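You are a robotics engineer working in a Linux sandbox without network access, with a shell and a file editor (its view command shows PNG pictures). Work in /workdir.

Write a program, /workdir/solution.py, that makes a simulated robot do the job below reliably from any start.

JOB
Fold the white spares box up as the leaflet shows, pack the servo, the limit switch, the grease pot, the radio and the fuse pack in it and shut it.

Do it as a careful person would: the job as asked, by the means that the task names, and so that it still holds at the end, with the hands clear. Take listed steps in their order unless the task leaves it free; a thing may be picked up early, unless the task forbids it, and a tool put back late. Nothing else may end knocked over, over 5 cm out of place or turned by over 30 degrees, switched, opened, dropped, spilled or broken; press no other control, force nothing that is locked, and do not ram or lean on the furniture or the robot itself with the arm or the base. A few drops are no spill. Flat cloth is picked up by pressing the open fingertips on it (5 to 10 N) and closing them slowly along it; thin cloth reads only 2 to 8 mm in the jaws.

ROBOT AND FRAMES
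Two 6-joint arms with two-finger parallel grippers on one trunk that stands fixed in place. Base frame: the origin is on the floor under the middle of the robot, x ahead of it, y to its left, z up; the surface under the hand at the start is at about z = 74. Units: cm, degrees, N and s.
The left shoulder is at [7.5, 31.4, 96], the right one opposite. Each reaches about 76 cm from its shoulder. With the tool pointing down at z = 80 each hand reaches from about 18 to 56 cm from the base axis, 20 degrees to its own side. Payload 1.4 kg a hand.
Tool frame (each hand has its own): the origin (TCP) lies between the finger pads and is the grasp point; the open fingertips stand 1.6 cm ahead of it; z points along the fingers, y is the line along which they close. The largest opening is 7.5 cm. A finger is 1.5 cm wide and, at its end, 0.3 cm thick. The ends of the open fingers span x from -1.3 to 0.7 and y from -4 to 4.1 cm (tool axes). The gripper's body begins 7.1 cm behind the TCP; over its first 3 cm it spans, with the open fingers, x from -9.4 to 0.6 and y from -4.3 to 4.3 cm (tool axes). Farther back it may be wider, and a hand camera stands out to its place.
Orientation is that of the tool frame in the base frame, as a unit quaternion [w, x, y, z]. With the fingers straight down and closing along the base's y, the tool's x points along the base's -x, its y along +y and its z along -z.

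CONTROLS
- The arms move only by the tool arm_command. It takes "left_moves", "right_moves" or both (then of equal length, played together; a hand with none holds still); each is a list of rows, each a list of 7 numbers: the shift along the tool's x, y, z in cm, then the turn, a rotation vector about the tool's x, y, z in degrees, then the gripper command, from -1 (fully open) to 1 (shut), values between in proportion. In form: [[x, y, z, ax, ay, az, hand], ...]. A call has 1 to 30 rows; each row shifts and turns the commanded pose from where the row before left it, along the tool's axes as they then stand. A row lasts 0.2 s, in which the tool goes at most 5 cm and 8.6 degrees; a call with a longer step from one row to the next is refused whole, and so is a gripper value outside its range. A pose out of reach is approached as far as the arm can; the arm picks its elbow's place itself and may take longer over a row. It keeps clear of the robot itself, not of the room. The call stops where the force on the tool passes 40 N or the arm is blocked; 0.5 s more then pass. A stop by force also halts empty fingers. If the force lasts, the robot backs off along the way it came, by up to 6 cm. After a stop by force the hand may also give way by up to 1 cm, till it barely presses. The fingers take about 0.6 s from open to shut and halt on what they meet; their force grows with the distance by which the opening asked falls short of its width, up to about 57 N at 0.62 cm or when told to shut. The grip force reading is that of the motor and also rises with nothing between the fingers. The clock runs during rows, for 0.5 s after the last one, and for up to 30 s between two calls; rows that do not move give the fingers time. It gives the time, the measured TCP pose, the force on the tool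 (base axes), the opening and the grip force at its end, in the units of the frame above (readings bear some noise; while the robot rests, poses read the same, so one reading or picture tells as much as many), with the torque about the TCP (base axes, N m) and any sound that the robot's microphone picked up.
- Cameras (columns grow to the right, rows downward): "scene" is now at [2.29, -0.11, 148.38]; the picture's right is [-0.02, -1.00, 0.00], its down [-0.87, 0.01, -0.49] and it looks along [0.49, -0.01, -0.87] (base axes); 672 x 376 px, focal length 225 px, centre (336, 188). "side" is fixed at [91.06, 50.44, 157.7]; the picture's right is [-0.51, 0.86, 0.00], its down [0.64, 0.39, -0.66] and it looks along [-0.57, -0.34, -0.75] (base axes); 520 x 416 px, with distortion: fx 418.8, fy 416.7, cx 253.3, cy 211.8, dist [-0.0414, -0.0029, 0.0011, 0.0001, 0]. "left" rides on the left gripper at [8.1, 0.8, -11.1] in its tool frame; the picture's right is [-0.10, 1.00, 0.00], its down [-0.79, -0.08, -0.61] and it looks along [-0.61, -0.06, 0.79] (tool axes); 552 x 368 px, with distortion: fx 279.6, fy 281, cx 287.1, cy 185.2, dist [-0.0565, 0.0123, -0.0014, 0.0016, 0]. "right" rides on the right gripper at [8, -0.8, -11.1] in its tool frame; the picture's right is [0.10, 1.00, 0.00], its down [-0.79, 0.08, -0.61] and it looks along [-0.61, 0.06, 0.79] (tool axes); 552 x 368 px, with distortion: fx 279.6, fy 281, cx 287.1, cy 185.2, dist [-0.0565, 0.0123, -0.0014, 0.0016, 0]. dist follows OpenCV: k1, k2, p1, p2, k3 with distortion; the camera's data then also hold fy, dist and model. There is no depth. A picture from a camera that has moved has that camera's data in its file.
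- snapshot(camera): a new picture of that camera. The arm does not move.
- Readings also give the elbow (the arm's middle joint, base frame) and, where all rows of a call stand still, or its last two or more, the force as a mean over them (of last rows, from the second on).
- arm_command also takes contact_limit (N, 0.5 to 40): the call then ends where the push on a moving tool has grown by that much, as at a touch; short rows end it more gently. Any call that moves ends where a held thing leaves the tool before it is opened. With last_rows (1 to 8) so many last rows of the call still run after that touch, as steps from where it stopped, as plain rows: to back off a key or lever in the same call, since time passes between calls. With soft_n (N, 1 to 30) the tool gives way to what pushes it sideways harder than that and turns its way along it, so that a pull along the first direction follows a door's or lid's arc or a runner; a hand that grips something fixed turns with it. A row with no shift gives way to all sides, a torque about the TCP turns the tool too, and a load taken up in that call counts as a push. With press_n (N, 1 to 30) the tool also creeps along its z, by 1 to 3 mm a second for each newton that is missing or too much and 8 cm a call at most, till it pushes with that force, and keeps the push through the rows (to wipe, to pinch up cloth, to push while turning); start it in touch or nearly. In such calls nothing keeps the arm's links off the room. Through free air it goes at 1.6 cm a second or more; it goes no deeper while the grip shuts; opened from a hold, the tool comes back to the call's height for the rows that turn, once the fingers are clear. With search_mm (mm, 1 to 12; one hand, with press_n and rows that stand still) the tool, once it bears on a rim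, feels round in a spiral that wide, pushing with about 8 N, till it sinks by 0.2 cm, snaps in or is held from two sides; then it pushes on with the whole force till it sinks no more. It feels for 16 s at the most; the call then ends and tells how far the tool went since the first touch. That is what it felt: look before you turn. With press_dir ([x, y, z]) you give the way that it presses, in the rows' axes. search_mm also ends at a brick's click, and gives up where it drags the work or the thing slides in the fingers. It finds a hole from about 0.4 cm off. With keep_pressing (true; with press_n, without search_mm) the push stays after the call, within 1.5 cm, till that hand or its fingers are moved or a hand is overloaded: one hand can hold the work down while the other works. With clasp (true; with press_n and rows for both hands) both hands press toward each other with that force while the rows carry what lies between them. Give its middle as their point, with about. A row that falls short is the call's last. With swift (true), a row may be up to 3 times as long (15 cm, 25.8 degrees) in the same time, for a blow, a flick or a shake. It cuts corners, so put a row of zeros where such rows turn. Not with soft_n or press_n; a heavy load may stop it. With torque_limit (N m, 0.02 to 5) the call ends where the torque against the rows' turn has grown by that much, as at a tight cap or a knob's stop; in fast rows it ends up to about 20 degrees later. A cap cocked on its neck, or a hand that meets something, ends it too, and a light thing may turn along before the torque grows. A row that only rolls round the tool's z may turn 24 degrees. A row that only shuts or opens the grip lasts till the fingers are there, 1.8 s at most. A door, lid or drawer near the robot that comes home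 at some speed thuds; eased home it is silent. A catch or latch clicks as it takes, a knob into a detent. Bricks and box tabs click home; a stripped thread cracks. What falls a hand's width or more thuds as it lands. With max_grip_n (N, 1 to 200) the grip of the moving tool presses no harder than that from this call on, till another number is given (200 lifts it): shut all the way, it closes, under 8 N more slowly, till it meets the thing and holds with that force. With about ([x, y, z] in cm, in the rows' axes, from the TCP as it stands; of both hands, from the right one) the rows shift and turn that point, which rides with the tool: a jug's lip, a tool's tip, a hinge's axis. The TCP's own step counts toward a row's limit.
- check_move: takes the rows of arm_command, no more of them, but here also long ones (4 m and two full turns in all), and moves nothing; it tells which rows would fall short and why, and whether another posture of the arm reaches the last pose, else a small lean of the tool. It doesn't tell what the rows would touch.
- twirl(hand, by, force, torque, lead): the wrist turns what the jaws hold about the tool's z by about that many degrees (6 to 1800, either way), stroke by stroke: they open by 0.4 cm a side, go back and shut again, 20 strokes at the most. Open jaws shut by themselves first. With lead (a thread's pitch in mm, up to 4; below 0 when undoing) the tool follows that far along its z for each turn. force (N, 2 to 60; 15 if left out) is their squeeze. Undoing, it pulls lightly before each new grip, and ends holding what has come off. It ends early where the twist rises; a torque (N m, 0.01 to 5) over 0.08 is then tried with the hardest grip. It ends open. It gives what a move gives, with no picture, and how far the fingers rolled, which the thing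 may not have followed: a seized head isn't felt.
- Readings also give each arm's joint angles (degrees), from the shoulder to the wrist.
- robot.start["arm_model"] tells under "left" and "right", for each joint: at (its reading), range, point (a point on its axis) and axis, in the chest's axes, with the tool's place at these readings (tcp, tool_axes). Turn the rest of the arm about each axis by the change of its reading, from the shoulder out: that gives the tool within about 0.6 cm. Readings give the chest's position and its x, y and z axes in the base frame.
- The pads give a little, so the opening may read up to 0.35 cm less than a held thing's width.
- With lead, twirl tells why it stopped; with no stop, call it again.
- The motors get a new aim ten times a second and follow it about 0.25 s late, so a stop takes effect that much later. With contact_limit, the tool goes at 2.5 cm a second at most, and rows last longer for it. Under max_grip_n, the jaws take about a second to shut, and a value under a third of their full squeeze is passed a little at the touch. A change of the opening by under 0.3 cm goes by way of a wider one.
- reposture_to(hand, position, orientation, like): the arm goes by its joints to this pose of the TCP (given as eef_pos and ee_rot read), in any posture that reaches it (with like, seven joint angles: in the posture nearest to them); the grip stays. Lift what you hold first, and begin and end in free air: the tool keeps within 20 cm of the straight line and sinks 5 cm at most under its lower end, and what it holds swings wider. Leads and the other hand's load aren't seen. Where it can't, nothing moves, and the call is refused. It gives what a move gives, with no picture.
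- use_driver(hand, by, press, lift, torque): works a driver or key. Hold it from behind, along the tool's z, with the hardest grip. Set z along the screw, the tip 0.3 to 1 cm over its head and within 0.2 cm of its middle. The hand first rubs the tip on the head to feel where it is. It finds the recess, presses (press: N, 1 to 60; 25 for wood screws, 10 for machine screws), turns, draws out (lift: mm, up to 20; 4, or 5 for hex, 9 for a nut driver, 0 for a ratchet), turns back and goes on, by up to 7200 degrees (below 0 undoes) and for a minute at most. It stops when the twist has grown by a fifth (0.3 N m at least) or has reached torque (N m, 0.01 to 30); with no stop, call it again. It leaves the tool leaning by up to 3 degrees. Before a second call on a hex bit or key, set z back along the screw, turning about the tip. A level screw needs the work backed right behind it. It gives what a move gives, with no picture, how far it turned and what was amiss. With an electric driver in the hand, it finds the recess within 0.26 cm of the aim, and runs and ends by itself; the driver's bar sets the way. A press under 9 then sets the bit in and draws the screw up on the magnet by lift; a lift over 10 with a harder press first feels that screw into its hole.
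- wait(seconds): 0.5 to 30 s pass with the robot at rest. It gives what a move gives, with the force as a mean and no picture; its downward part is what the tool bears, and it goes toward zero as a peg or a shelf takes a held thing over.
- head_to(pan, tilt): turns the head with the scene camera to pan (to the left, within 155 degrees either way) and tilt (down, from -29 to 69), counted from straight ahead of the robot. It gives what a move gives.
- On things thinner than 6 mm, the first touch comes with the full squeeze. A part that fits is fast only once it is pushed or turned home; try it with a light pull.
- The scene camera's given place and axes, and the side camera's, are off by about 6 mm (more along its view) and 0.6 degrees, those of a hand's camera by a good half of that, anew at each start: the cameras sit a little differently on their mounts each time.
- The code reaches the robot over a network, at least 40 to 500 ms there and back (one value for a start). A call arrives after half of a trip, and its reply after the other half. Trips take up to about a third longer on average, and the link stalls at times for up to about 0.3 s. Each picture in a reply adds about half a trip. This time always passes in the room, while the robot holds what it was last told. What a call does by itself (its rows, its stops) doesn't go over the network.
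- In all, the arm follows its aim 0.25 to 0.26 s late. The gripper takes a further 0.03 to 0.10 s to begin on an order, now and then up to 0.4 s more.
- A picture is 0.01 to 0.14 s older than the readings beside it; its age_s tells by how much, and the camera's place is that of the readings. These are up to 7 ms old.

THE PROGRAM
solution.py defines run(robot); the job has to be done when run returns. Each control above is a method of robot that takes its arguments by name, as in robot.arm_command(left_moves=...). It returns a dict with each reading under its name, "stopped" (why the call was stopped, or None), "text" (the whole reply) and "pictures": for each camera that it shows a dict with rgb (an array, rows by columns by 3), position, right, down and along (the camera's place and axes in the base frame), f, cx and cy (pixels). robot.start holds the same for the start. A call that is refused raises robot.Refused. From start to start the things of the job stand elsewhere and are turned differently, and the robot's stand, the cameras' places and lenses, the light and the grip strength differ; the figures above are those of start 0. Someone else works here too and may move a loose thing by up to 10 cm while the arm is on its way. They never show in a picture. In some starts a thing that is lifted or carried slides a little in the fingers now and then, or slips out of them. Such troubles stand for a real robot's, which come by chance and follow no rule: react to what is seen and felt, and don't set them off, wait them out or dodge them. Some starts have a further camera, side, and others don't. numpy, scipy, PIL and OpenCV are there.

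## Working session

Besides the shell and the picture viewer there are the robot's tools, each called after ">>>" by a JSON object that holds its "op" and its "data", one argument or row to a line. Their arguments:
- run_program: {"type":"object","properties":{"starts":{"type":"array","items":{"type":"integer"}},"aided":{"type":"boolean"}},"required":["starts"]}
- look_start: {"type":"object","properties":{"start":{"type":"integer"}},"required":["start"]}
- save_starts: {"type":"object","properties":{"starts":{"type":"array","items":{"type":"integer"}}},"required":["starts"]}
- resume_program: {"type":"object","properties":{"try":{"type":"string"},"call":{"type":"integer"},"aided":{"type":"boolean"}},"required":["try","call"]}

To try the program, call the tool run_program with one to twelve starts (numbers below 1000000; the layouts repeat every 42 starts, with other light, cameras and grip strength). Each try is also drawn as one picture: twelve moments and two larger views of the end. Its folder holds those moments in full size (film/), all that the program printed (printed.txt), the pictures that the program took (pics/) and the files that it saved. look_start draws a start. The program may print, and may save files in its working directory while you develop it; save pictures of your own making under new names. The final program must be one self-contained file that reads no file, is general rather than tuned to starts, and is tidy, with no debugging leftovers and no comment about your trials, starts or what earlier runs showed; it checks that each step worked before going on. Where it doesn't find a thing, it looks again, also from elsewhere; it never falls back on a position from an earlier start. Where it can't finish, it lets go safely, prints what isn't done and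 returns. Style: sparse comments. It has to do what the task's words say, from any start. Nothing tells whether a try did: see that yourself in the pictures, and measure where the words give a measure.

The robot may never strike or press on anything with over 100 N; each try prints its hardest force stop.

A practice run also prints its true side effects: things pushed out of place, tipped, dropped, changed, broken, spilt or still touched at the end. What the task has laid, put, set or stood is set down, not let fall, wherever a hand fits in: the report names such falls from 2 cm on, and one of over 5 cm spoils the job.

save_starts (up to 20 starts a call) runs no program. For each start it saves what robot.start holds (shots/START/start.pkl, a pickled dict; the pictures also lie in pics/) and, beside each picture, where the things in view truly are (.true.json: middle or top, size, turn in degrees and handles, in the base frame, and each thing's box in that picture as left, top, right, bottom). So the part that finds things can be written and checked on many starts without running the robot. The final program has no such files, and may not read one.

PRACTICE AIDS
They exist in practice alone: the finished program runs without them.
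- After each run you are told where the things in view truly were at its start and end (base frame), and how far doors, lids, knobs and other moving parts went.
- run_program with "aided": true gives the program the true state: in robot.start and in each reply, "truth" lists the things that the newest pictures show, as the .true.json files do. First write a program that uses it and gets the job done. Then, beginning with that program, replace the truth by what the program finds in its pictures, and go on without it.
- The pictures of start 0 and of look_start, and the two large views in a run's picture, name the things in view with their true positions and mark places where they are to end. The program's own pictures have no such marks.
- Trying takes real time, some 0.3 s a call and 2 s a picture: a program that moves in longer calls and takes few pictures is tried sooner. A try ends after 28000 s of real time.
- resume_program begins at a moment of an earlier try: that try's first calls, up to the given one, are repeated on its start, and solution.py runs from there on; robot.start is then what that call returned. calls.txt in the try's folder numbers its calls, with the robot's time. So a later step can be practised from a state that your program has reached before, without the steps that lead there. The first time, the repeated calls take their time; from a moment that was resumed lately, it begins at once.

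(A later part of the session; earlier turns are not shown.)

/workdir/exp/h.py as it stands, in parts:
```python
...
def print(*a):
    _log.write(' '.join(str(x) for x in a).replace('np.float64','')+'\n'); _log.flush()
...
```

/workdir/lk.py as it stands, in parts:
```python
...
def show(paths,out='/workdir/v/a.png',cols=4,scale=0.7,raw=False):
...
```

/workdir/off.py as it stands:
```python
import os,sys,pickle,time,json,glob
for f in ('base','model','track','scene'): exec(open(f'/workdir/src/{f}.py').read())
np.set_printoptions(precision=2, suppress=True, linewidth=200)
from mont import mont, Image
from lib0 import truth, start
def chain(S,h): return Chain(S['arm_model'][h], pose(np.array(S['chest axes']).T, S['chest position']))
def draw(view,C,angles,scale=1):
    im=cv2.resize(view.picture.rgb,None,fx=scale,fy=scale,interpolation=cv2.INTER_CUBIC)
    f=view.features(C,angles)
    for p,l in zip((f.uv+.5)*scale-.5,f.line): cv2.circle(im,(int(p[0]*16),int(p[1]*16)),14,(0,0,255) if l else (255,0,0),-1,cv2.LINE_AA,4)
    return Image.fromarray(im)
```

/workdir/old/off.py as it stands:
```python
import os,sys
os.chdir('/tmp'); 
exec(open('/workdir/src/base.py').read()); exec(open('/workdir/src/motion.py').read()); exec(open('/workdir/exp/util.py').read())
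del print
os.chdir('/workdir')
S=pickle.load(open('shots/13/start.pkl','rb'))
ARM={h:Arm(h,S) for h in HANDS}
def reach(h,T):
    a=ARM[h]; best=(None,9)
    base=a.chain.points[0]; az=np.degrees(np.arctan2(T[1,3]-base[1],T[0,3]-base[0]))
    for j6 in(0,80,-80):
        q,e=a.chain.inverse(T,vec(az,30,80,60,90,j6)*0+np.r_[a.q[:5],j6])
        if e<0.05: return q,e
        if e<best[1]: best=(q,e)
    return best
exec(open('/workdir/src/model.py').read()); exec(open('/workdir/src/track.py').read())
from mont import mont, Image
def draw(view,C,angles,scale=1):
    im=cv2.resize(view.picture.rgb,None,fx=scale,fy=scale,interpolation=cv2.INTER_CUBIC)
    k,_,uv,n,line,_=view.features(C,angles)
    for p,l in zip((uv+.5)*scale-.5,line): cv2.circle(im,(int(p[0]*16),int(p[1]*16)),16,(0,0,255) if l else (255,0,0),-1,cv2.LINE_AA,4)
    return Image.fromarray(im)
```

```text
truly, parts that move: white spares box left back ear turns from 90 (shut) to 0 (open) degrees: 0 at the start, 0 to 0.3 on the way, 0.2 at the end; white spares box left lid wing turns from 90 (shut) to 0 (open) degrees: 0 at the start, 0 to 0.1 on the way, 0.1 at the end; white spares box left side turns from 90 (shut) to 0 (open) degrees: 0 at the start, 0 to 128.7 on the way, 75.4 at the end; white spares box back wall turns from 90 (shut) to 0 (open) degrees: -0 at the start, -0 to 0.2 on the way, -0 at the end; white spares box lid turns from 90 (shut) to 0 (open) degrees: 0 at the start, 0 to 0 on the way, 0 at the end; white spares box left front ear turns from 90 (shut) to 0 (open) degrees: -0 at the start, -0 to 0.3 on the way, 0.1 at the end; white spares box inner wall turns from 90 (shut) to 0 (open) degrees: 0 at the start, 0 to 0 on the way, -0 at the end; white spares box lid flap turns from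 90 (shut) to 0 (open) degrees: 0 at the start, 0 to 0 on the way, -0 at the end

start 102: the program ran to its end; ended at 1573 s after 897 calls; force stops 2, the hardest at 40 N; side effects: none; picture: runs/080_start102/film.png
truly, at the start (base frame, cm): white spares box middle [49.5, 0.2, 74.1], turned 2.0 degrees; servo middle [35.7, -25.0, 75.0], turned -164.0 degrees; white spares box inside top [49.5, 0.4, 74.3], turned 2.0 degrees; limit switch middle [44.8, -31.5, 74.9], turned -92.0 degrees; grease pot middle [54.5, -25.1, 75.2], turned 96.0 degrees; radio middle [32.5, 45.4, 75.0], turned -170.0 degrees; fuse pack middle [49.4, 42.9, 75.1], turned -156.0 degrees; white spares box left front ear middle [39.0, -12.0, 74.1], turned to -0.0 degrees (shut 90.0, open 0.0); white spares box left back ear middle [38.0, 11.3, 74.1], turned to 0.0 degrees (shut 90.0, open 0.0); white spares box left lid wing middle [38.5, 22.8, 74.1], turned to 0.0 degrees (shut 90.0, open 0.0); white spares box left side middle [38.4, -0.3, 74.1], turned to 0.0 degrees (shut 90.0, open 0.0); white spares box front wall middle [50.0, -11.4, 74.1], turned to -0.0 degrees (shut 90.0, open 0.0); white spares box wall top middle [50.2, -14.2, 74.1], turned to -0.0 degrees (shut 90.0, open 0.0); white spares box inner wall middle [50.3, -17.0, 74.1], turned to 0.0 degrees (shut 90.0, open 0.0); white spares box back wall middle [49.0, 11.8, 74.1], turned to -0.0 degrees (shut 90.0, open 0.0); white spares box lid middle [48.6, 22.9, 74.1], turned to 0.0 degrees (shut 90.0, open 0.0)
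truly, at the end (base frame, cm): white spares box middle [37.9, -18.9, 74.1], turned 22.0 degrees; servo middle [38.0, -31.3, 75.0], turned -158.0 degrees; white spares box inside top [37.8, -18.8, 74.3], turned 22.0 degrees; limit switch middle [44.8, -31.5, 74.9], turned -92.0 degrees; grease pot middle [54.5, -25.1, 75.2], turned 96.0 degrees; radio middle [32.5, 45.4, 75.0], turned -170.0 degrees; fuse pack middle [49.4, 42.9, 75.1], turned -156.0 degrees; battery cell middle [38.5, -47.5, 75.7], turned -90.0 degrees; battery cell middle [38.5, -53.0, 75.7], turned -90.0 degrees; line sensor middle [39.0, -41.5, 75.8], turned -90.0 degrees; gear motor middle [38.0, -59.5, 75.9], turned -90.0 degrees; parts board middle [43.5, -51.5, 75.0], turned -90.0 degrees; white spares box left front ear middle [36.0, -29.3, 76.7], turned to 89.6 degrees (shut 90.0, open 0.0); white spares box wall top middle [41.3, -27.1, 79.1], turned to 86.9 degrees (shut 90.0, open 0.0); long spacer middle [50.0, -49.8, 76.3], turned -90.0 degrees; long spacer middle [50.0, -45.6, 76.3], turned -90.0 degrees
truly, parts that move: white spares box left front ear turns from 90 (shut) to 0 (open) degrees: -0 at the start, -0 to 140.4 on the way, 89.6 at the end; white spares box left back ear turns from 90 (shut) to 0 (open) degrees: 0 at the start, 0 to 158.4 on the way, 90.2 at the end; white spares box left lid wing turns from 90 (shut) to 0 (open) degrees: 0 at the start, 0 to 156.3 on the way, 92.3 at the end; white spares box left side turns from 90 (shut) to 0 (open) degrees: 0 at the start, 0 to 129.6 on the way, 89 at the end; white spares box front wall turns from 90 (shut) to 0 (open) degrees: -0 at the start, -0.2 to 94 on the way, 89.4 at the end; white spares box wall top turns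 from 90 (shut) to 0 (open) degrees: -0 at the start, -1.5 to 89.2 on the way, 86.9 at the end; white spares box inner wall turns from 90 (shut) to 0 (open) degrees: 0 at the start, -0.1 to 137.3 on the way, 92.2 at the end; white spares box back wall turns from 90 (shut) to 0 (open) degrees: -0 at the start, -8.6 to 4.9 on the way, 0 at the end

start 107: the program ran to its end; ended at 1722 s after 957 calls; force stops 0; side effects: none; picture: runs/080_start107/film.png
truly, at the start (base frame, cm): white spares box middle [46.5, 1.8, 74.1], turned 17.0 degrees; servo middle [67.2, -18.7, 75.0], turned 46.0 degrees; white spares box inside top [46.4, 2.0, 74.3], turned 17.0 degrees; limit switch middle [53.9, -30.4, 74.9], turned 16.0 degrees; grease pot middle [41.8, -24.3, 75.2], turned -112.0 degrees; radio middle [37.3, 46.6, 75.0], turned -127.0 degrees; fuse pack middle [50.5, 40.0, 75.1], turned 21.0 degrees; white spares box left lid wing middle [30.1, 21.0, 74.1], turned to 0.0 degrees (shut 90.0, open 0.0); white spares box left front ear middle [39.2, -12.6, 74.1], turned to -0.0 degrees (shut 90.0, open 0.0); white spares box lid middle [39.9, 23.6, 74.1], turned to 0.0 degrees (shut 90.0, open 0.0); white spares box left back ear middle [32.5, 9.7, 74.1], turned to 0.0 degrees (shut 90.0, open 0.0); white spares box back wall middle [43.1, 13.0, 74.1], turned to -0.0 degrees (shut 90.0, open 0.0); white spares box lid flap middle [36.8, 33.8, 74.1], turned to 0.0 degrees (shut 90.0, open 0.0); white spares box wall top middle [50.6, -12.0, 74.1], turned to -0.0 degrees (shut 90.0, open 0.0); white spares box left side middle [35.8, -1.4, 74.1], turned to 0.0 degrees (shut 90.0, open 0.0); white spares box inner wall middle [51.4, -14.6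, 74.1], turned to 0.0 degrees (shut 90.0, open 0.0)
truly, at the end (base frame, cm): white spares box middle [37.6, -5.4, 74.1], turned -8.0 degrees; servo middle [32.6, -9.3, 75.3], turned -9.0 degrees; white spares box inside top [37.7, -5.2, 74.3], turned -8.0 degrees; limit switch middle [41.1, -10.8, 75.2], turned 172.0 degrees; grease pot middle [37.5, -5.5, 75.5], turned -16.0 degrees; radio middle [34.8, 0.0, 75.3], turned 173.0 degrees; fuse pack middle [43.1, -1.6, 75.4], turned -98.0 degrees; battery cell middle [38.5, -47.5, 75.7], turned -90.0 degrees; battery cell middle [38.5, -53.0, 75.7], turned -90.0 degrees; line sensor middle [39.0, -41.5, 75.8], turned -90.0 degrees; gear motor middle [38.0, -59.5, 75.9], turned -90.0 degrees; parts board middle [43.5, -51.5, 75.0], turned -90.0 degrees; long spacer middle [50.0, -45.6, 76.3], turned -90.0 degrees; long spacer middle [50.0, -49.8, 76.3], turned -90.0 degrees; long spacer middle [50.0, -41.4, 76.3], turned -90.0 degrees; long spacer middle [50.0, -54.0, 76.3], turned -90.0 degrees
truly, parts that move: white spares box left lid wing turns from 90 (shut) to 0 (open) degrees: 0 at the start, 0 to 153.1 on the way, 88.9 at the end; white spares box left front ear turns from 90 (shut) to 0 (open) degrees: -0 at the start, -0 to 141.7 on the way, 89.6 at the end; white spares box lid turns from 90 (shut) to 0 (open) degrees: 0 at the start, -1.4 to 92.4 on the way, 92.4 at the end; white spares box left back ear turns from 90 (shut) to 0 (open) degrees: 0 at the start, -0.1 to 157.4 on the way, 89.6 at the end; white spares box back wall turns from 90 (shut) to 0 (open) degrees: -0 at the start, -1.5 to 90.5 on the way, 87.4 at the end; white spares box lid flap turns from 90 (shut) to 0 (open) degrees: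 0 at the start, 0 to 122.8 on the way, 87.2 at the end; white spares box wall top turns from 90 (shut) to 0 (open) degrees: -0 at the start, -2.1 to 89.5 on the way, 86.2 at the end; white spares box left side turns from 90 (shut) to 0 (open) degrees: 0 at the start, 0 to 130.3 on the way, 89.1 at the end

start 112: the program ran to its end; ended at 1574 s after 884 calls; force stops 0; side effects: none; picture: runs/080_start112/film.png
truly, at the start (base frame, cm): white spares box middle [40.4, -4.4, 74.1], turned -10.0 degrees; servo middle [35.2, -33.4, 75.0], turned -57.0 degrees; white spares box inside top [40.4, -4.2, 74.3], turned -10.0 degrees; limit switch middle [52.6, -30.1, 74.9], turned 5.0 degrees; grease pot middle [57.0, -19.9, 75.2], turned 99.0 degrees; radio middle [61.3, 46.7, 75.0], turned 40.0 degrees; fuse pack middle [40.9, 50.9, 75.1], turned -101.0 degrees; battery cell middle [38.5, -47.5, 75.7], turned -90.0 degrees; white spares box left back ear middle [31.4, 8.9, 74.1], turned to 0.0 degrees (shut 90.0, open 0.0); white spares box left lid wing middle [34.4, 20.1, 74.1], turned to 0.0 degrees (shut 90.0, open 0.0); battery cell middle [38.5, -53.0, 75.7], turned -90.0 degrees; line sensor middle [39.0, -41.5, 75.8], turned -90.0 degrees; gear motor middle [38.0, -59.5, 75.9], turned -90.0 degrees; white spares box lid middle [44.3, 18.0, 74.1], turned to 0.0 degrees (shut 90.0, open 0.0); white spares box back wall middle [42.4, 7.1, 74.1], turned to -0.0 degrees (shut 90.0, open 0.0); parts board middle [43.5, -51.5, 75.0], turned -90.0 degrees
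truly, at the end (base frame, cm): white spares box middle [38.3, -4.1, 74.1], turned -12.0 degrees; servo middle [41.8, -9.0, 75.3], turned 79.0 degrees; white spares box inside top [38.4, -3.9, 74.3], turned -12.0 degrees; limit switch middle [32.9, -8.2, 75.2], turned 168.0 degrees; grease pot middle [38.6, -4.1, 75.5], turned 75.0 degrees; radio middle [34.0, -1.4, 75.3], turned -102.0 degrees; fuse pack middle [43.6, -0.8, 75.4], turned 79.0 degrees; battery cell middle [38.5, -47.5, 75.7], turned -90.0 degrees; battery cell middle [38.5, -53.0, 75.7], turned -90.0 degrees; line sensor middle [39.0, -41.5, 75.8], turned -90.0 degrees; gear motor middle [38.0, -59.5, 75.9], turned -90.0 degrees; parts board middle [43.5, -51.5, 75.0], turned -90.0 degrees; long spacer middle [50.0, -49.8, 76.3], turned -90.0 degrees; long spacer middle [50.0, -45.6, 76.3], turned -90.0 degrees; rover wheel middle [49.0, -60.5, 77.6], turned -172.0 degrees; long spacer middle [50.0, -54.0, 76.3], turned -90.0 degrees
truly, parts that move: white spares box left back ear turns from 90 (shut) to 0 (open) degrees: 0 at the start, 0 to 158.3 on the way, 90.8 at the end; white spares box left lid wing turns from 90 (shut) to 0 (open) degrees: 0 at the start, 0 to 154.5 on the way, 87.8 at the end; white spares box lid turns from 90 (shut) to 0 (open) degrees: 0 at the start, -1.4 to 92.4 on the way, 92.4 at the end; white spares box back wall turns from 90 (shut) to 0 (open) degrees: -0 at the start, -1.4 to 90.5 on the way, 88.5 at the end; white spares box right lid wing turns from 90 (shut) to 0 (open) degrees: 0 at the start, 0 to 159.1 on the way, 93.4 at the end; white spares box right back ear turns from 90 (shut) to 0 (open) degrees: 0 at the start, 0 to 154.6 on the way, 90.7 at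 the end; white spares box lid flap turns from 90 (shut) to 0 (open) degrees: 0 at the start, 0 to 126.1 on the way, 87.5 at the end; white spares box right side turns from 90 (shut) to 0 (open) degrees: 0 at the start, 0 to 133.6 on the way, 89.1 at the end

start 117: the program ran to its end; ended at 1712 s after 931 calls; force stops 0; side effects: none; picture: runs/080_start117/film.png
truly, at the start (base frame, cm): white spares box middle [50.3, 18.9, 74.1], turned -179.0 degrees; servo middle [44.4, -21.8, 75.0], turned 23.0 degrees; white spares box inside top [50.3, 18.7, 74.3], turned -179.0 degrees; limit switch middle [53.3, -21.8, 74.9], turned 143.0 degrees; grease pot middle [63.9, -18.3, 75.2], turned -21.0 degrees; radio middle [59.9, 51.3, 75.0], turned -21.0 degrees; fuse pack middle [68.7, 41.5, 75.1], turned -70.0 degrees; white spares box right front ear middle [38.9, 30.3, 74.1], turned to -0.0 degrees (shut 90.0, open 0.0); battery cell middle [43.5, -42.5, 75.7], turned -90.0 degrees; white spares box right side middle [39.2, 18.6, 74.1], turned to 0.0 degrees (shut 90.0, open 0.0); line sensor middle [44.0, -36.5, 75.8], turned -90.0 degrees; battery cell middle [43.5, -48.0, 75.7], turned -90.0 degrees; gear motor middle [43.0, -54.5, 75.9], turned -90.0 degrees; parts board middle [48.5, -46.5, 75.0], turned -90.0 degrees; white spares box right back ear middle [39.5, 7.0, 74.1], turned to 0.0 degrees (shut 90.0, open 0.0); white spares box front wall middle [50.0, 30.5, 74.1], turned to -0.0 degrees (shut 90.0, open 0.0)
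truly, at the end (base frame, cm): white spares box middle [42.1, 12.2, 74.1], turned 170.0 degrees; servo middle [37.2, 9.3, 75.3], turned 78.0 degrees; white spares box inside top [42.1, 12.0, 74.3], turned 170.0 degrees; limit switch middle [45.6, 6.3, 75.2], turned 170.0 degrees; grease pot middle [43.4, 12.8, 75.5], turned 13.0 degrees; radio middle [47.2, 40.8, 75.0], turned -22.0 degrees; fuse pack middle [68.7, 41.5, 75.1], turned -70.0 degrees; battery cell middle [43.5, -48.0, 75.7], turned -90.0 degrees; gear motor middle [43.0, -54.5, 75.9], turned -90.0 degrees; battery cell middle [43.5, -42.5, 75.7], turned -90.0 degrees; line sensor middle [44.0, -36.5, 75.8], turned -90.0 degrees; parts board middle [48.5, -46.5, 75.0], turned -90.0 degrees; rover wheel middle [54.0, -55.5, 77.6], turned -172.0 degrees; white spares box right front ear middle [38.1, 21.9, 76.6], turned to 89.6 degrees (shut 90.0, open 0.0); long spacer middle [55.0, -49.0, 76.3], turned -90.0 degrees; long spacer middle [55.0, -44.8, 76.3], turned -90.0 degrees
truly, parts that move: white spares box right front ear turns from 90 (shut) to 0 (open) degrees: -0 at the start, -0.4 to 141.4 on the way, 89.6 at the end; white spares box right side turns from 90 (shut) to 0 (open) degrees: 0 at the start, 0 to 132.4 on the way, 89.5 at the end; white spares box right back ear turns from 90 (shut) to 0 (open) degrees: 0 at the start, -0.3 to 156.5 on the way, 89.8 at the end; white spares box front wall turns from 90 (shut) to 0 (open) degrees: -0 at the start, -0.2 to 93.3 on the way, 89.4 at the end; white spares box inner wall turns from 90 (shut) to 0 (open) degrees: 0 at the start, -0.2 to 138 on the way, 92.5 at the end; white spares box wall top turns from 90 (shut) to 0 (open) degrees: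 -0 at the start, -1.3 to 88.9 on the way, 86.7 at the end; white spares box left front ear turns from 90 (shut) to 0 (open) degrees: -0 at the start, -0 to 140.6 on the way, 89.6 at the end; white spares box left side turns from 90 (shut) to 0 (open) degrees: 0 at the start, 0 to 130.1 on the way, 89 at the end

start 120: the program ran to its end; ended at 1943 s after 964 calls; force stops 1, the hardest at 40 N; side effects: none; picture: runs/080_start120/film.png
truly, at the start (base frame, cm): white spares box middle [42.5, -4.6, 74.1], turned 11.0 degrees; servo middle [27.3, -31.6, 75.0], turned 106.0 degrees; white spares box inside top [42.5, -4.4, 74.3], turned 11.0 degrees; limit switch middle [34.2, -28.8, 74.9], turned 90.0 degrees; grease pot middle [43.1, -33.7, 75.2], turned -27.0 degrees; radio middle [42.3, 41.0, 75.0], turned 167.0 degrees; fuse pack middle [28.6, 39.0, 75.1], turned -39.0 degrees; white spares box left side middle [31.6, -6.6, 74.1], turned to 0.0 degrees (shut 90.0, open 0.0); white spares box left front ear middle [33.7, -18.2, 74.1], turned to -0.0 degrees (shut 90.0, open 0.0); white spares box left back ear middle [29.4, 4.7, 74.1], turned to 0.0 degrees (shut 90.0, open 0.0); white spares box left lid wing middle [28.3, 16.2, 74.1], turned to 0.0 degrees (shut 90.0, open 0.0); white spares box front wall middle [44.6, -16.0, 74.1], turned to -0.0 degrees (shut 90.0, open 0.0); white spares box wall top middle [45.1, -18.8, 74.1], turned to -0.0 degrees (shut 90.0, open 0.0); white spares box inner wall middle [45.6, -21.5, 74.1], turned to 0.0 degrees (shut 90.0, open 0.0); white spares box back wall middle [40.3, 6.8, 74.1], turned to -0.0 degrees (shut 90.0, open 0.0); white spares box lid middle [38.3, 17.7, 74.1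], turned to 0.0 degrees (shut 90.0, open 0.0)
truly, at the end (base frame, cm): white spares box middle [38.9, -10.1, 74.1], turned 15.0 degrees; servo middle [35.9, -15.2, 75.3], turned 104.0 degrees; white spares box inside top [38.9, -9.9, 74.3], turned 15.0 degrees; limit switch middle [44.6, -14.0, 75.2], turned -165.0 degrees; grease pot middle [39.9, -9.8, 75.5], turned -74.0 degrees; radio middle [34.6, -5.6, 75.3], turned -165.0 degrees; fuse pack middle [42.9, -5.1, 75.4], turned 107.0 degrees; line sensor middle [34.0, -46.5, 75.8], turned -90.0 degrees; battery cell middle [33.5, -52.5, 75.7], turned -90.0 degrees; battery cell middle [33.5, -58.0, 75.7], turned -90.0 degrees; parts board middle [38.5, -56.5, 75.0], turned -90.0 degrees; gear motor middle [33.0, -64.5, 75.9], turned -90.0 degrees; long spacer middle [45.0, -46.4, 76.3], turned -90.0 degrees; long spacer middle [45.0, -50.6, 76.3], turned -90.0 degrees; long spacer middle [45.0, -54.8, 76.3], turned -90.0 degrees; long spacer middle [45.0, -59.0, 76.3], turned -90.0 degrees
truly, parts that move: white spares box left side turns from 90 (shut) to 0 (open) degrees: 0 at the start, 0 to 131.2 on the way, 89.1 at the end; white spares box left front ear turns from 90 (shut) to 0 (open) degrees: -0 at the start, -0 to 140.9 on the way, 89.6 at the end; white spares box left back ear turns from 90 (shut) to 0 (open) degrees: 0 at the start, 0 to 157.7 on the way, 90 at the end; white spares box left lid wing turns from 90 (shut) to 0 (open) degrees: 0 at the start, 0 to 159.1 on the way, 94.2 at the end; white spares box front wall turns from 90 (shut) to 0 (open) degrees: -0 at the start, -0.2 to 92.9 on the way, 89.4 at the end; white spares box wall top turns from 90 (shut) to 0 (open) degrees: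 -0 at the start, -0.7 to 90.9 on the way, 87.4 at the end; white spares box inner wall turns from 90 (shut) to 0 (open) degrees: 0 at the start, 0 to 138.7 on the way, 91.8 at the end; white spares box back wall turns from 90 (shut) to 0 (open) degrees: -0 at the start, -8.2 to 90.5 on the way, 87.6 at the end
```

```bash
cd /workdir; ./sm 080 93 100 102 117 | sed -E 's/np\.[A-Za-z_]+//g' | cut -c1-2600; cat /tmp/plansim.out | grep -E "TROUBLE|Trace|Error" | cut -c1-420; wc -l /tmp/plansim.out
```

```text
start93: |1| [45]s+: l12→14 l12→32 l12→75 [97]s-: l→16 l12→17 l24→26 l24→36 l24→74 |2| [191]be-R→87 [209]be+L→91 [230]fe-R→82 >(39.1,4.9,10) [260]fe+R→82 |3| [278]roll: r12→11 r24→22 [318]lift front→44,52 >(39.5,0.1,-15) [356]tuck→61,60 [390]tuck ♪click, click [432]seat |4| [447]w+: l→26/20 l→29 l→30 l !509FORCE→22/29 >(38.8,-0.0,-10) l-12→41 l-12→78 l-12→91 [586]w-: l→24 l→27 l→26 l→24 l-12→36 l-12→68 >(42.1,-1.7,1) l-12→92 [731]flap: l→17 l→23 l→61 |5| [781]grasp servoR (0, False) m1.20 m1.39 NOTE unblock >(42.3,1.4,1) NOTE unblock STOP the limit switch is out of reach
start100: |1| [46]s+: r→9 r !72FORCE→12 r→13 r-12→16 r-12→19/33 r-12→28/37 r12→60 r12→74 [190]s-: r→8(sh0.69) r24→15(sh0.68) r-12→25 r12→25(sh0.66) r-12→38(sh0.69) r-12→60 r-12→77(sh0.65) |2| [339]be-R→72(sh0.65) [357]be-R→72(sh0.64) [375]be-R→72(sh0.65) [394]be-R→72(sh0.65) [410]be-R→71(sh0.66) [428]be-R→72(sh0.65) [446]be-R→72(sh0.65) [464]be-R→73(sh0.65) [483]be-R→71(sh0.66) [501]be-R→71(sh0.66) [519]be-R→71(sh0.65) [535]be-R→72(sh0.66) [552]be-R→72(sh0.65) [570]be-R→72(sh0.64) STOP the ears did not fold in
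start102: |1| [48]s-: r-12→14 l24→22 r-12 !105FORCE !106reach→30 >(43.6,1.4,5) l24→41 l24→70 l24→74 l24→75 [209]s+: l-12→14 l-12→30 l-12→51 l24→73 l24→75 |2| [307]be-L→92 [326]fe-R→81 >(43.3,0.4,12) [362]be+L→87 >(41.3,-2.8,6) [396]fe+R→81 |3| [417]roll: r12→15 [435]lift front→29/35,70 [461]lift front→40,69 >(37.7,-1.9,-8) [497]tuck ♪click, click [550]seat |4| [565]w+: l→19 l→24 l→29 l !625FORCE→36/30 l→43 l→72 l→92 [693]w-: l→23 l→22 l→30 l→45 l-12→75 l→92 [808]flap: l→13 l→29 l→69 |5| NOTE shift servo -9,8 [862]grasp servoL (50, ) m0.56 NOTE unblock >(36.6,-19.0,24)→(sh0.66) NOTE shift servo -15,5 [886]grasp servoL (41, False) m0.63 NOTE unblock STOP the servo is out of reach
start117: |1| [45]s+: l→6 l→19 l-12→31 l-12→53 >(43.2,18.2,-174) l→73 l→76 [173]s-: l→8 l→28 l→44 l→76 |2| [251]be+L→91 [271]fe-L→82 [290]fe+L→82 >(41.7,20.5,177) [321]be-L→83 [341]be-L→93 |3| [362]roll: l12→12/18 l12→20 [399]lift front→38,67 >(42.0,18.9,-165) [437]tuck ♪click, click [483]seat |4| [498]flap: r12→18 r12→61 >(41.9,19.7,177) [546]w+: r→28 r24→77 r24→95 [611]w-: r12→16 r24→30 r12→43 r12→80 r→95 |5| [707]grasp servoR (24, ) m1.38 m1.30 >(40.8,15.0,169) [740]grasp limit switchR (24, False) m1.20 m1.20 >(41.6,11.8,169) [778]grasp grease potR (24, ) m1.39 m1.37 NOTE shift radio -12,-10 [803]grasp radioL (41, ) m1.16 m1.07 NOTE unblock NOTE shift radio -1,2 [818]grasp radioL (0, ) m1.33 m1.26 NOTE unblock NOTE shift radio 0,-2 [830]grasp radioL (0, ) m1.32 m1.29 NOTE unblock NOTE shift radio 0,-2 [841]grasp radioL (0, ) m1.32 m1.24 NOTE unblock NOTE shift radio 0,-2 [853]grasp radioL (0, ) m1.34 m1.27 NOTE unblock NOTE shift radio -1,4 [865]grasp radioL (0, ) m1.31 m1.30 NOTE unblock NOTE shift radio 0,-2 [876]grasp radioL (0, ) m1.34 m1.26 NOTE unblock NOTE shift radio 1,-4 [888]grasp radioL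 (0, ) m1.32 m1.28 NOTE unblock NOTE shift radio -0,2 [900]grasp radioL (0, ) m1.31 m1.27 NOTE unblock NOTE shift radio -1,4 [912]grasp radioL (0, ) m1.31 m1.25 STOP the radio could not be packed
42 /tmp/plansim.out
```

```bash
cd /workdir && head -12 runs/080_start100/log.txt | cut -c1-330; grep -A3 "^\[339\] ear" runs/080_start100/log.txt | cut -c1-330; ./tr 080_start100 339 357 r | cut -c1-150; echo; grep -E "^edge" runs/080_start102/log.txt | cut -c1-600; grep -E "close|NOTE" runs/080_start102/log.txt | cut -c1-200
```

```text
==== DONE 1 find the blank and the parts 46 00:18 cpu 12
[46 128r] survey B=(45.5,-16.1,-9.0) true(46.1,-13.5,-5) 
edge 27.0 {'servo': (array([ 34.9 , -36.34]), 'true [36.1, -38.1, 75.0] yaw'), 'limit switch': (array([ 49.6 , -37.84]), 'true [51.1, -39.9, 74.9] yaw'), 'grease pot': (array([ 60.1 , -35.14]), 'true [61.5, -36.3, 75.2] yaw'), 'radio': (array([48.7 , 34.46]), 'true [45.9, 33.0, 75.0] yaw '), 'fuse pack': (array([33.1 , 25.76]), 
[46] sweep side+ right at 0 side 1 pitch 0 top 29 spot [ 8.65 -6.  ]
[63 169r] look right side+ B=(46.0,-11.9,-7.7) true(46.0,-13.5,-5) side+=9/10 share 0.74
[63] sweep side+ right at 9 side 1 pitch 0 top 42 spot [ 8.65 -6.  ]
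   !! 72 stopped in row 5 (right hand): the force on the tool passed its limit at 40 N (the readings are from after the []
[79 203r] look right side+ B=(45.7,-12.1,-8.2) true(45.8,-13.4,-6) side+=12/11? share 0.78
[79] sweep side+ right at 12 side 1 pitch 0 top 42 spot [ 8.65 -6.  ]
[96 254r] look right side+ B=(45.7,-11.8,-9.1) true(45.6,-13.1,-6) side+=13/14 share 0.75
[96] sweep side+ right at 13 side 1 pitch -12 top 42 spot [ 8.65 -6.  ]
[114 296r] look right side+ B=(45.8,-11.4,-9.7) true(45.7,-12.8,-7) side+=16/18 share 0.77
[339] ear back ear- right
[357 926r] look right side- B=(48.6,-10.6,-3.8) true(48.4,-11.8,-1) side+=70/76? side-=72/76? share 0.65
[357] ear back ear- right
[375 968r] look right side- B=(48.6,-10.7,-3.8) true(48.4,-11.9,-1) side+=70/76? side-=72/76? share 0.64
340 pin_aim 0?,76? p-20.2,-39.1,22.80 e-0.0,-0.0,-0.2 w7.50 g0 F4,-1,2 
347 travel 0,76 p-9.6,12.0,6.34 e-0.2,-0.0,0.3 w4.00 g0 F-1,-0,2 
348 approac 0,76 p-9.6,12.1,3.39 e-0.2,0.1,0.3 w4.00 g0 F-1,-2,3 
349 settle 0,76 p-9.4,12.1,3.00 e-0.0,0.1,-0.1 w4.00 g0 F-2,-1,3 
350 fold_ea 0,76 p-9.1,12.0,2.93 e-0.1,-0.0,-0.1 w0.01 g46 F-5,-6,3 
351 let_go 0,76 p-8.9,12.2,2.93 e0.2,0.2,-0.1 w2.49 g0 F1,2,3 
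352 let_go 0,76 p-8.8,12.3,6.88 e0.2,0.3,-0.7 w2.49 g0 F-0,0,-3 
353 lift_of 0,76 p-9.0,12.1,6.95 e0.1,0.1,-0.6 w2.49 g0 F-1,-0,-2 
356 travel 0?,76? p-20.4,-39.1,23.00 e-0.3,-0.1,0.0 w7.48 g0 F4,-2,3 

edge 26.0 {'servo': (array([65.26, 10.31]), 'true [35.7, -25.0, 75.0] yaw'), 'limit switch': (array([ 43.36, -31.09]), 'true [44.8, -31.5, 74.9] yaw'), 'grease pot': (array([ 53.26, -24.79]), 'true [54.5, -25.1, 75.2] yaw'), 'radio': (array([31.66, 45.71]), 'true [32.5, 45.4, 75.0] yaw '), 'fuse pack': (array([47.86, 43.31]), 'true [49.4, 42.9, 75.1] yaw ')}
NOTE shift servo -9,8
[864] close left servo merit 0.56 (65.0,10.8,84) exp (65.3,10.3,90) true [35.2, -25.4, 75.0] yaw -156.0 tilt 0 box(0.6,-18.4)
NOTE unblock
NOTE shift servo -15,5
[890] close left servo merit 0.63 (73.2,4.1,152) exp (65.0,10.8,84) true [38.0, -31.3, 75.0] yaw -158.0 tilt 0 box(-3.7,-12.3)
NOTE unblock
```

```bash
cd /workdir && python3 - <<'EOF'
exec(open('/workdir/lk.py').read().split("if __name__")[0])
show(['/workdir/runs/080_start100/look_339.pkl','/workdir/runs/080_start100/look_357.pkl'],cols=2,scale=1)
EOF
```

```text
(no output)
```

View /workdir/v/a.png

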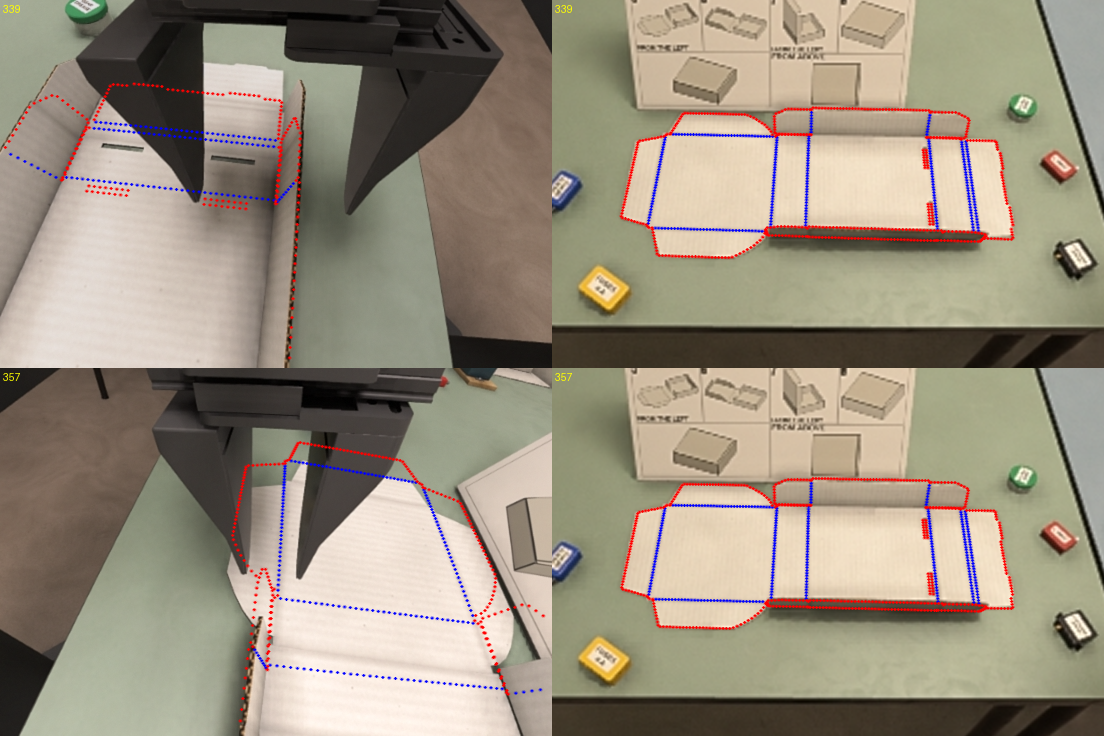

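```bash
cd /workdir && cat src/calib.py; sed -n 1,200p src/base.py | grep -n "class Picture" ; grep -h "survey B" runs/07[89]_*/log.txt runs/080_*/log.txt | python3 -c "
import sys,re
for l in sys.stdin:
    a=list(map(float,re.findall(r'-?\d+\.?\d*',l)))[2:]; print('%.1f,%.1f,%.1f'%(a[0]-a[3],a[1]-a[4],(a[2]-a[5]+180)%360-180),end=' | ')
"; ls runs/080_start100/pics | head -60 | tr '\n' ' '; head -50 runs/080_start100/calls.txt | cut -c1-60 | tr '\n' ';'
```

```text
def survey_poses(arm, B, count):
    """Hand poses over the flat blank whose joint angles differ as much as they can."""
    rng = np.random.default_rng(0)
    poses = []
    for _ in range(1500):
        tip = apply(B, rng.uniform((-9, -14, 4), (9, 26, 9)))
        poses.append(hand_pose(np.eye(4), tip, arm.side, rng.uniform(-22, 22), rng.uniform(-12, 22), rng.uniform(-75, 75)))
    poses = np.array(poses)
    gaze = apply(inv(B), poses[:, :3, 3] + poses[:, :3, :3] @ vec(-2, 0, 5))
    fine = (arm.room(poses) > 7) & (np.abs(gaze[:, 0]) < 8) & (np.abs(gaze[:, 1] - 7) < 19)
    poses = poses[fine & (arm.side * poses[:, 1, 3] > -12)]
    if len(poses) < count:
        raise Trouble('the blank is out of reach')
    q = arm.chain.inverse(poses)[0] * vec(1.5, 1, 1, 1, 1.5, 0.5)
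    chosen = [int(q[:, 5].argmin())]
    while len(chosen) < count:
        chosen.append(int(np.linalg.norm(q[:, None] - q[chosen], axis=2).min(1).argmax()))
    return [poses[i] for i in sorted(chosen, key=lambda i: q[i, 5])]


def sight_blank(picture, B):
    """Where a camera stands in the flat blank's frame, and the covariance of that; None if the blank doesn't show."""
    view = View(picture, (5, 2))
    eye = picture.T[:3, 3]
    moves = [lambda d, axis=axis: turn_about(eye, axis * d) for axis in picture.T[:3, :3].T]
    steps = np.arange(-9, 9.1, 0.5)
    fits = [Fit([view], guess, {}, slide=0.01, reaches=(14, 9, 6, 4, 3))
            for guess in best_offsets([view], B, {}, moves, [steps, steps, steps[2:-2:2]])]
    fit = max(fits, key=lambda f: f.merit)
    return (inv(fit.B) @ fit.cameras[0], fit.covariance[6:, 6:]) if fit.share(least=60) > 0.55 else None


def tip_corners(width):
    return np.array([(0.5, s * (width / 2 + 0.13), TIP[2]) for s in (-1, 1)])


def sight_tips(pictures, mount, width):
    """The pixels of the open fingertips, from pictures with a changing background; None if they don't stand out."""
    grey = np.percentile([p.rgb.mean(2) for p in pictures], 80, axis=0).astype(np.float32)
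    found = []
    for corner in tip_corners(width):
        uv = pictures[0].project(corner, mount)
        ahead = unit(uv - pictures[0].project(corner - vec(-0.25, 0, 1), mount))
        origin = np.rint(uv).astype(int) - 24
        patch = grey[origin[1]:origin[1] + 48, origin[0]:origin[0] + 48]
        patch = cv2.resize(patch, None, fx=4, fy=4, interpolation=cv2.INTER_CUBIC)
        dark, light = np.percentile(patch, (2, 70))
        if light < 1.8 * dark:
            return None
        labels = ndimage.label(patch < (dark + light) / 2)[0]
        P = np.argwhere(labels == 1 + np.bincount(labels.ravel())[1:].argmax())[:, ::-1]
        along = P @ ahead
        end = P[along > along.max() - 8].mean(0)
        found.append(origin + (end + ahead * (along.max() - end @ ahead) + 0.5) / 4 - 0.5)
    return np.array(found)


def calibrate(arms, sightings, tips, B):
    """Finds each arm's joint offsets and camera mount from its sightings of the blank; returns the blank's pose."""
    sigma = np.r_[3, 3, 3, np.tile([1.0, 1.0, 1.0, 2.0, 2.0, 2.5, 0.4, 0.4, 0.4, 0.35, 0.35, 0.35], 2)]
    floor = np.diag([0.2, 0.2, 0.2, 0.08, 0.08, 0.08]) ** 2
    scales = [np.linalg.inv(np.linalg.cholesky(s[-1] + floor)) for s in sightings]

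    def misses(x):
        found = []
        for (arm, q, given, C, _), scale in zip(sightings, scales):
            own = x[3:].reshape(2, 12)[arms.index(arm)]
            D = inv(B @ planar(*x[:3]) @ C) @ arm.correction(q, own[:6]) @ given @ nudge(own[6:])
            found.append(scale @ np.r_[unrot(D[:3, :3]), D[:3, 3]])
        for arm, picture, mount, width, pixels in tips:
            own = x[3:].reshape(2, 12)[arms.index(arm)]
            found.append((picture.project(tip_corners(width), mount @ nudge(own[6:])) - pixels).ravel() / 0.7)
        return np.r_[np.concatenate(found), x / sigma]

    x = least_squares(misses, np.zeros(len(sigma)), loss='soft_l1', f_scale=2, max_nfev=12).x
    for arm, own in zip(arms, x[3:].reshape(2, 12)):
        arm.offsets, arm.mount_error = own[:6], nudge(own[6:])
        arm.goal = arm.correction(arm.q, arm.offsets) @ arm.goal
    return B @ planar(*x[:3])
159:class Picture:
-1.0,0.1,0.9 | 0.6,-0.3,-0.2 | 0.0,-0.8,-0.6 | 0.2,-0.3,-0.8 | 0.0,1.0,1.5 | 0.5,-0.9,-0.8 | -0.2,0.6,1.5 | 0.2,-0.9,-1.1 | -0.7,0.1,0.1 | -0.4,-0.1,-0.2 | -0.1,1.2,2.4 | -1.4,1.2,1.7 | -0.1,-0.7,-1.3 | 0.5,-0.4,-0.2 | -0.3,1.0,1.9 | 0.3,0.3,0.2 | 0.0,1.1,1.5 | 0.4,-0.9,-0.7 | 0.1,-0.9,-1.1 | -0.3,-0.3,-0.3 | -0.4,-0.4,0.0 | 0.5,-0.8,-1.1 | -0.1,1.1,2.3 | -1.4,1.1,1.7 | -0.6,-2.6,-4.0 | -1.2,0.3,0.8 | -1.0,-0.3,-0.3 | 0.2,1.4,2.6 | -0.4,-0.5,-0.3 | 0.3,0.1,-0.7 | -0.3,-0.5,-0.5 | -0.2,0.2,0.0 | -1.0,-0.7,-0.8 | -0.6,1.4,1.8 | 0.5,-0.7,-0.7 | -0.9,-0.1,0.3 | 000_left.json 000_left.png 000_right.json 000_right.png 000_scene.json 000_scene.png 000_side.json 000_side.png 006_scene.json 006_scene.png 010_left.json 010_left.png 013_left.json 013_left.png 015_left.json 015_left.png 018_left.json 018_left.png 020_left.json 020_left.png 022_left.json 022_left.png 025_left.json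 025_left.png 031_right.json 031_right.png 034_right.json 034_right.png 036_right.json 036_right.png 039_right.json 039_right.png 042_right.json 042_right.png 044_right.json 044_right.png 047_right.json 047_right.png 051_scene.json 051_scene.png 052_scene.json 052_scene.png 054_scene.json 054_scene.png 055_scene.json 055_scene.png 056_scene.json 056_scene.png 057_scene.json 057_scene.png 058_scene.json 058_scene.png 078_right.json 078_right.png 079_scene.json 079_scene.png 093_right.json 093_right.png 094_scene.json 094_scene.png 1 0.9 s reposture_to;2 1.8 s reposture_to;3 5.9 s arm_command;4 7.1 s head_to;5 7.2 s snapshot;6 14.9 s arm_command;7 18.7 s arm_command;8 18.8 s snapshot;9 21.0 s arm_command;10 21.1 s snapshot;11 23.6 s arm_command;12 23.7 s snapshot;13 28.5 s arm_command;14 28.6 s snapshot;15 30.9 s arm_command;16 31.1 s snapshot;17 33.3 s arm_command;18 33.5 s snapshot;19 36.0 s arm_command;20 36.1 s snapshot;21 41.4 s arm_command;22 48.2 s arm_command;23 51.1 s arm_command;24 51.2 s snapshot;25 54.4 s arm_command;26 54.5 s snapshot;27 58.0 s arm_command;28 58.2 s snapshot;29 61.6 s arm_command;30 61.7 s snapshot;31 67.2 s arm_command;32 67.3 s snapshot;33 69.5 s arm_command;34 69.7 s snapshot;35 72.5 s arm_command;36 72.6 s snapshot;37 78.2 s arm_command;38 79.3 s head_to;39 79.5 s snapshot;40 82.4 s snapshot;41 83.7 s arm_command;42 83.9 s snapshot;43 84.5 s snapshot;44 85.2 s snapshot;45 85.9 s snapshot;46 86.5 s snapshot;47 91.2 s arm_command;48 92.2 s arm_command;49 93.1 s arm_command;50 94.2 s arm_command;
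```

```bash
cd /workdir && sed -n '/^class Picture/,/^class Chain/p' src/base.py | head -60; sed -n '/^class Chain/,$p' src/base.py | head -40; cat runs/080_start100/pics/005_*.json | head -c 900; ls runs/080_start100/pics | head -5
```

```text
class Picture:
    def __init__(self, data):
        self.rgb = np.asarray(data['rgb'])
        self.K = np.array([[data['f'], 0, data['cx']], [0, data.get('fy', data['f']), data['cy']], [0, 0, 1.0]])
        self.dist = np.array(data.get('dist', np.zeros(5)), float)
        R = Rotation.from_matrix(np.array([data['right'], data['down'], data['along']]).T).as_matrix()
        self.given = pose(R, data['position'])
        self.T = self.given
        self.balls = []

    def pixels(self, C):
        """The pixels of points in the camera's frame."""
        z = np.maximum(C[..., 2], 0.5)
        x, y = C[..., 0] / z, C[..., 1] / z
        k1, k2, p1, p2 = self.dist[:4]
        r = np.minimum(x * x + y * y, 2.5)
        g = 1 + r * (k1 + k2 * r)
        u = x * g + 2 * p1 * x * y + p2 * (r + 2 * x * x)
        v = y * g + 2 * p2 * x * y + p1 * (r + 2 * y * y)
        return np.stack([self.K[0, 0] * u + self.K[0, 2], self.K[1, 1] * v + self.K[1, 2]], -1)

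    def project(self, X, T=None):
        return self.pixels(apply(inv(self.T if T is None else T), X))

    def on_plane(self, uv, z):
        n = cv2.undistortPoints(np.array(uv, float).reshape(-1, 1, 2), self.K, self.dist).reshape(-1, 2)
        d = np.c_[n, np.ones(len(n))] @ self.T[:3, :3].T
        return self.T[:3, 3] + d * ((z - self.T[2, 3]) / np.minimum(d[:, 2], -1e-3))[:, None]

    def from_above(self, xs, ys, z):
        """The level plane at height z on a grid (rows along x, columns along y), and where it is in view."""
        X = np.stack([*np.meshgrid(xs, ys, indexing='ij'), np.full((len(xs), len(ys)), z)], -1)
        C = apply(inv(self.T), X)
        uv = self.pixels(C).astype(np.float32)
        h, w = self.rgb.shape[:2]
        seen = (C[..., 2] > 1) & (uv > 0).all(-1) & (uv < (w - 1, h - 1)).all(-1)
        return cv2.remap(self.rgb, uv, None, cv2.INTER_LINEAR).astype(np.float32), seen
class Chain:
    """The kinematics of an arm: an upright joint, three parallel ones and a two-joint wrist."""

    def __init__(self, model, chest):
        self.used = [i for i, a in enumerate(model['axis']) if np.linalg.norm(a) > 0.5]
        self.at = np.array(model['at'], float)[self.used]
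        self.lo, self.hi = np.array(model['range'], float)[self.used].T
        self.points = apply(chest, np.array(model['point'])[self.used])
        self.axes = np.array([chest[:3, :3] @ unit(model['axis'][i]) for i in self.used])
        self.tool = chest @ pose(Rotation.from_matrix(np.array(model['tool_axes']).T).as_matrix(), model['tcp'])
        normal, bend, roll = self.axes[[1, 4, 5]]
        self.square = self.at.copy()
        self.square[4] += wrap(bearing(-normal @ roll, normal @ np.cross(bend, roll)), 180)
        T, points, axes = self.frames(self.square)
        wrist = points[5] + axes[5] * ((points[4] - points[5]) @ axes[5])
        self.wrist = apply(inv(T), wrist)
        self.heading = bearing(-axes[1][0], axes[1][1])
        back = rot((0, 0, -self.heading))
        self.plane = [complex(*(back @ (p - points[0]))[[0, 2]]) for p in (*points[1:4], wrist)]
        self.straight = self.square[2] - np.angle((self.plane[1] - self.plane[0]) / (self.plane[2] - self.plane[1]), deg=True)
        self.basis = Rotation.from_matrix(back @ np.array([axes[1], axes[4], np.cross(axes[1], axes[4])]).T).as_matrix()
        self.roll_sign = np.sign(axes[5] @ np.cross(axes[1], axes[4]))
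        self.rest = (back @ T[:3, :3]).T @ self.basis

    def frames(self, q):
        T, points, axes = np.eye(4), [], []
        for p, a, d in zip(self.points, self.axes, q - self.at):
            points.append(apply(T, p))
            axes.append(T[:3, :3] @ a)
            T = T @ turn_about(p, a * d)
        return T @ self.tool, np.array(points), np.array(axes)

    def forward(self, q):
        return self.frames(q)[0]

    def inverse(self, T):
        """Joint angles for an array of tool poses, and the room in degrees that is left to the nearest limit."""
        R = T[..., :3, :3]
        W = T[..., :3, 3] + R @ self.wrist - self.points[0]
        heading = bearing(W[..., 1], W[..., 0])
000_left.json
000_left.png
000_right.json
000_right.png
000_scene.jsoncat: 'runs/080_start100/pics/005_*.json': No such file or directory
```

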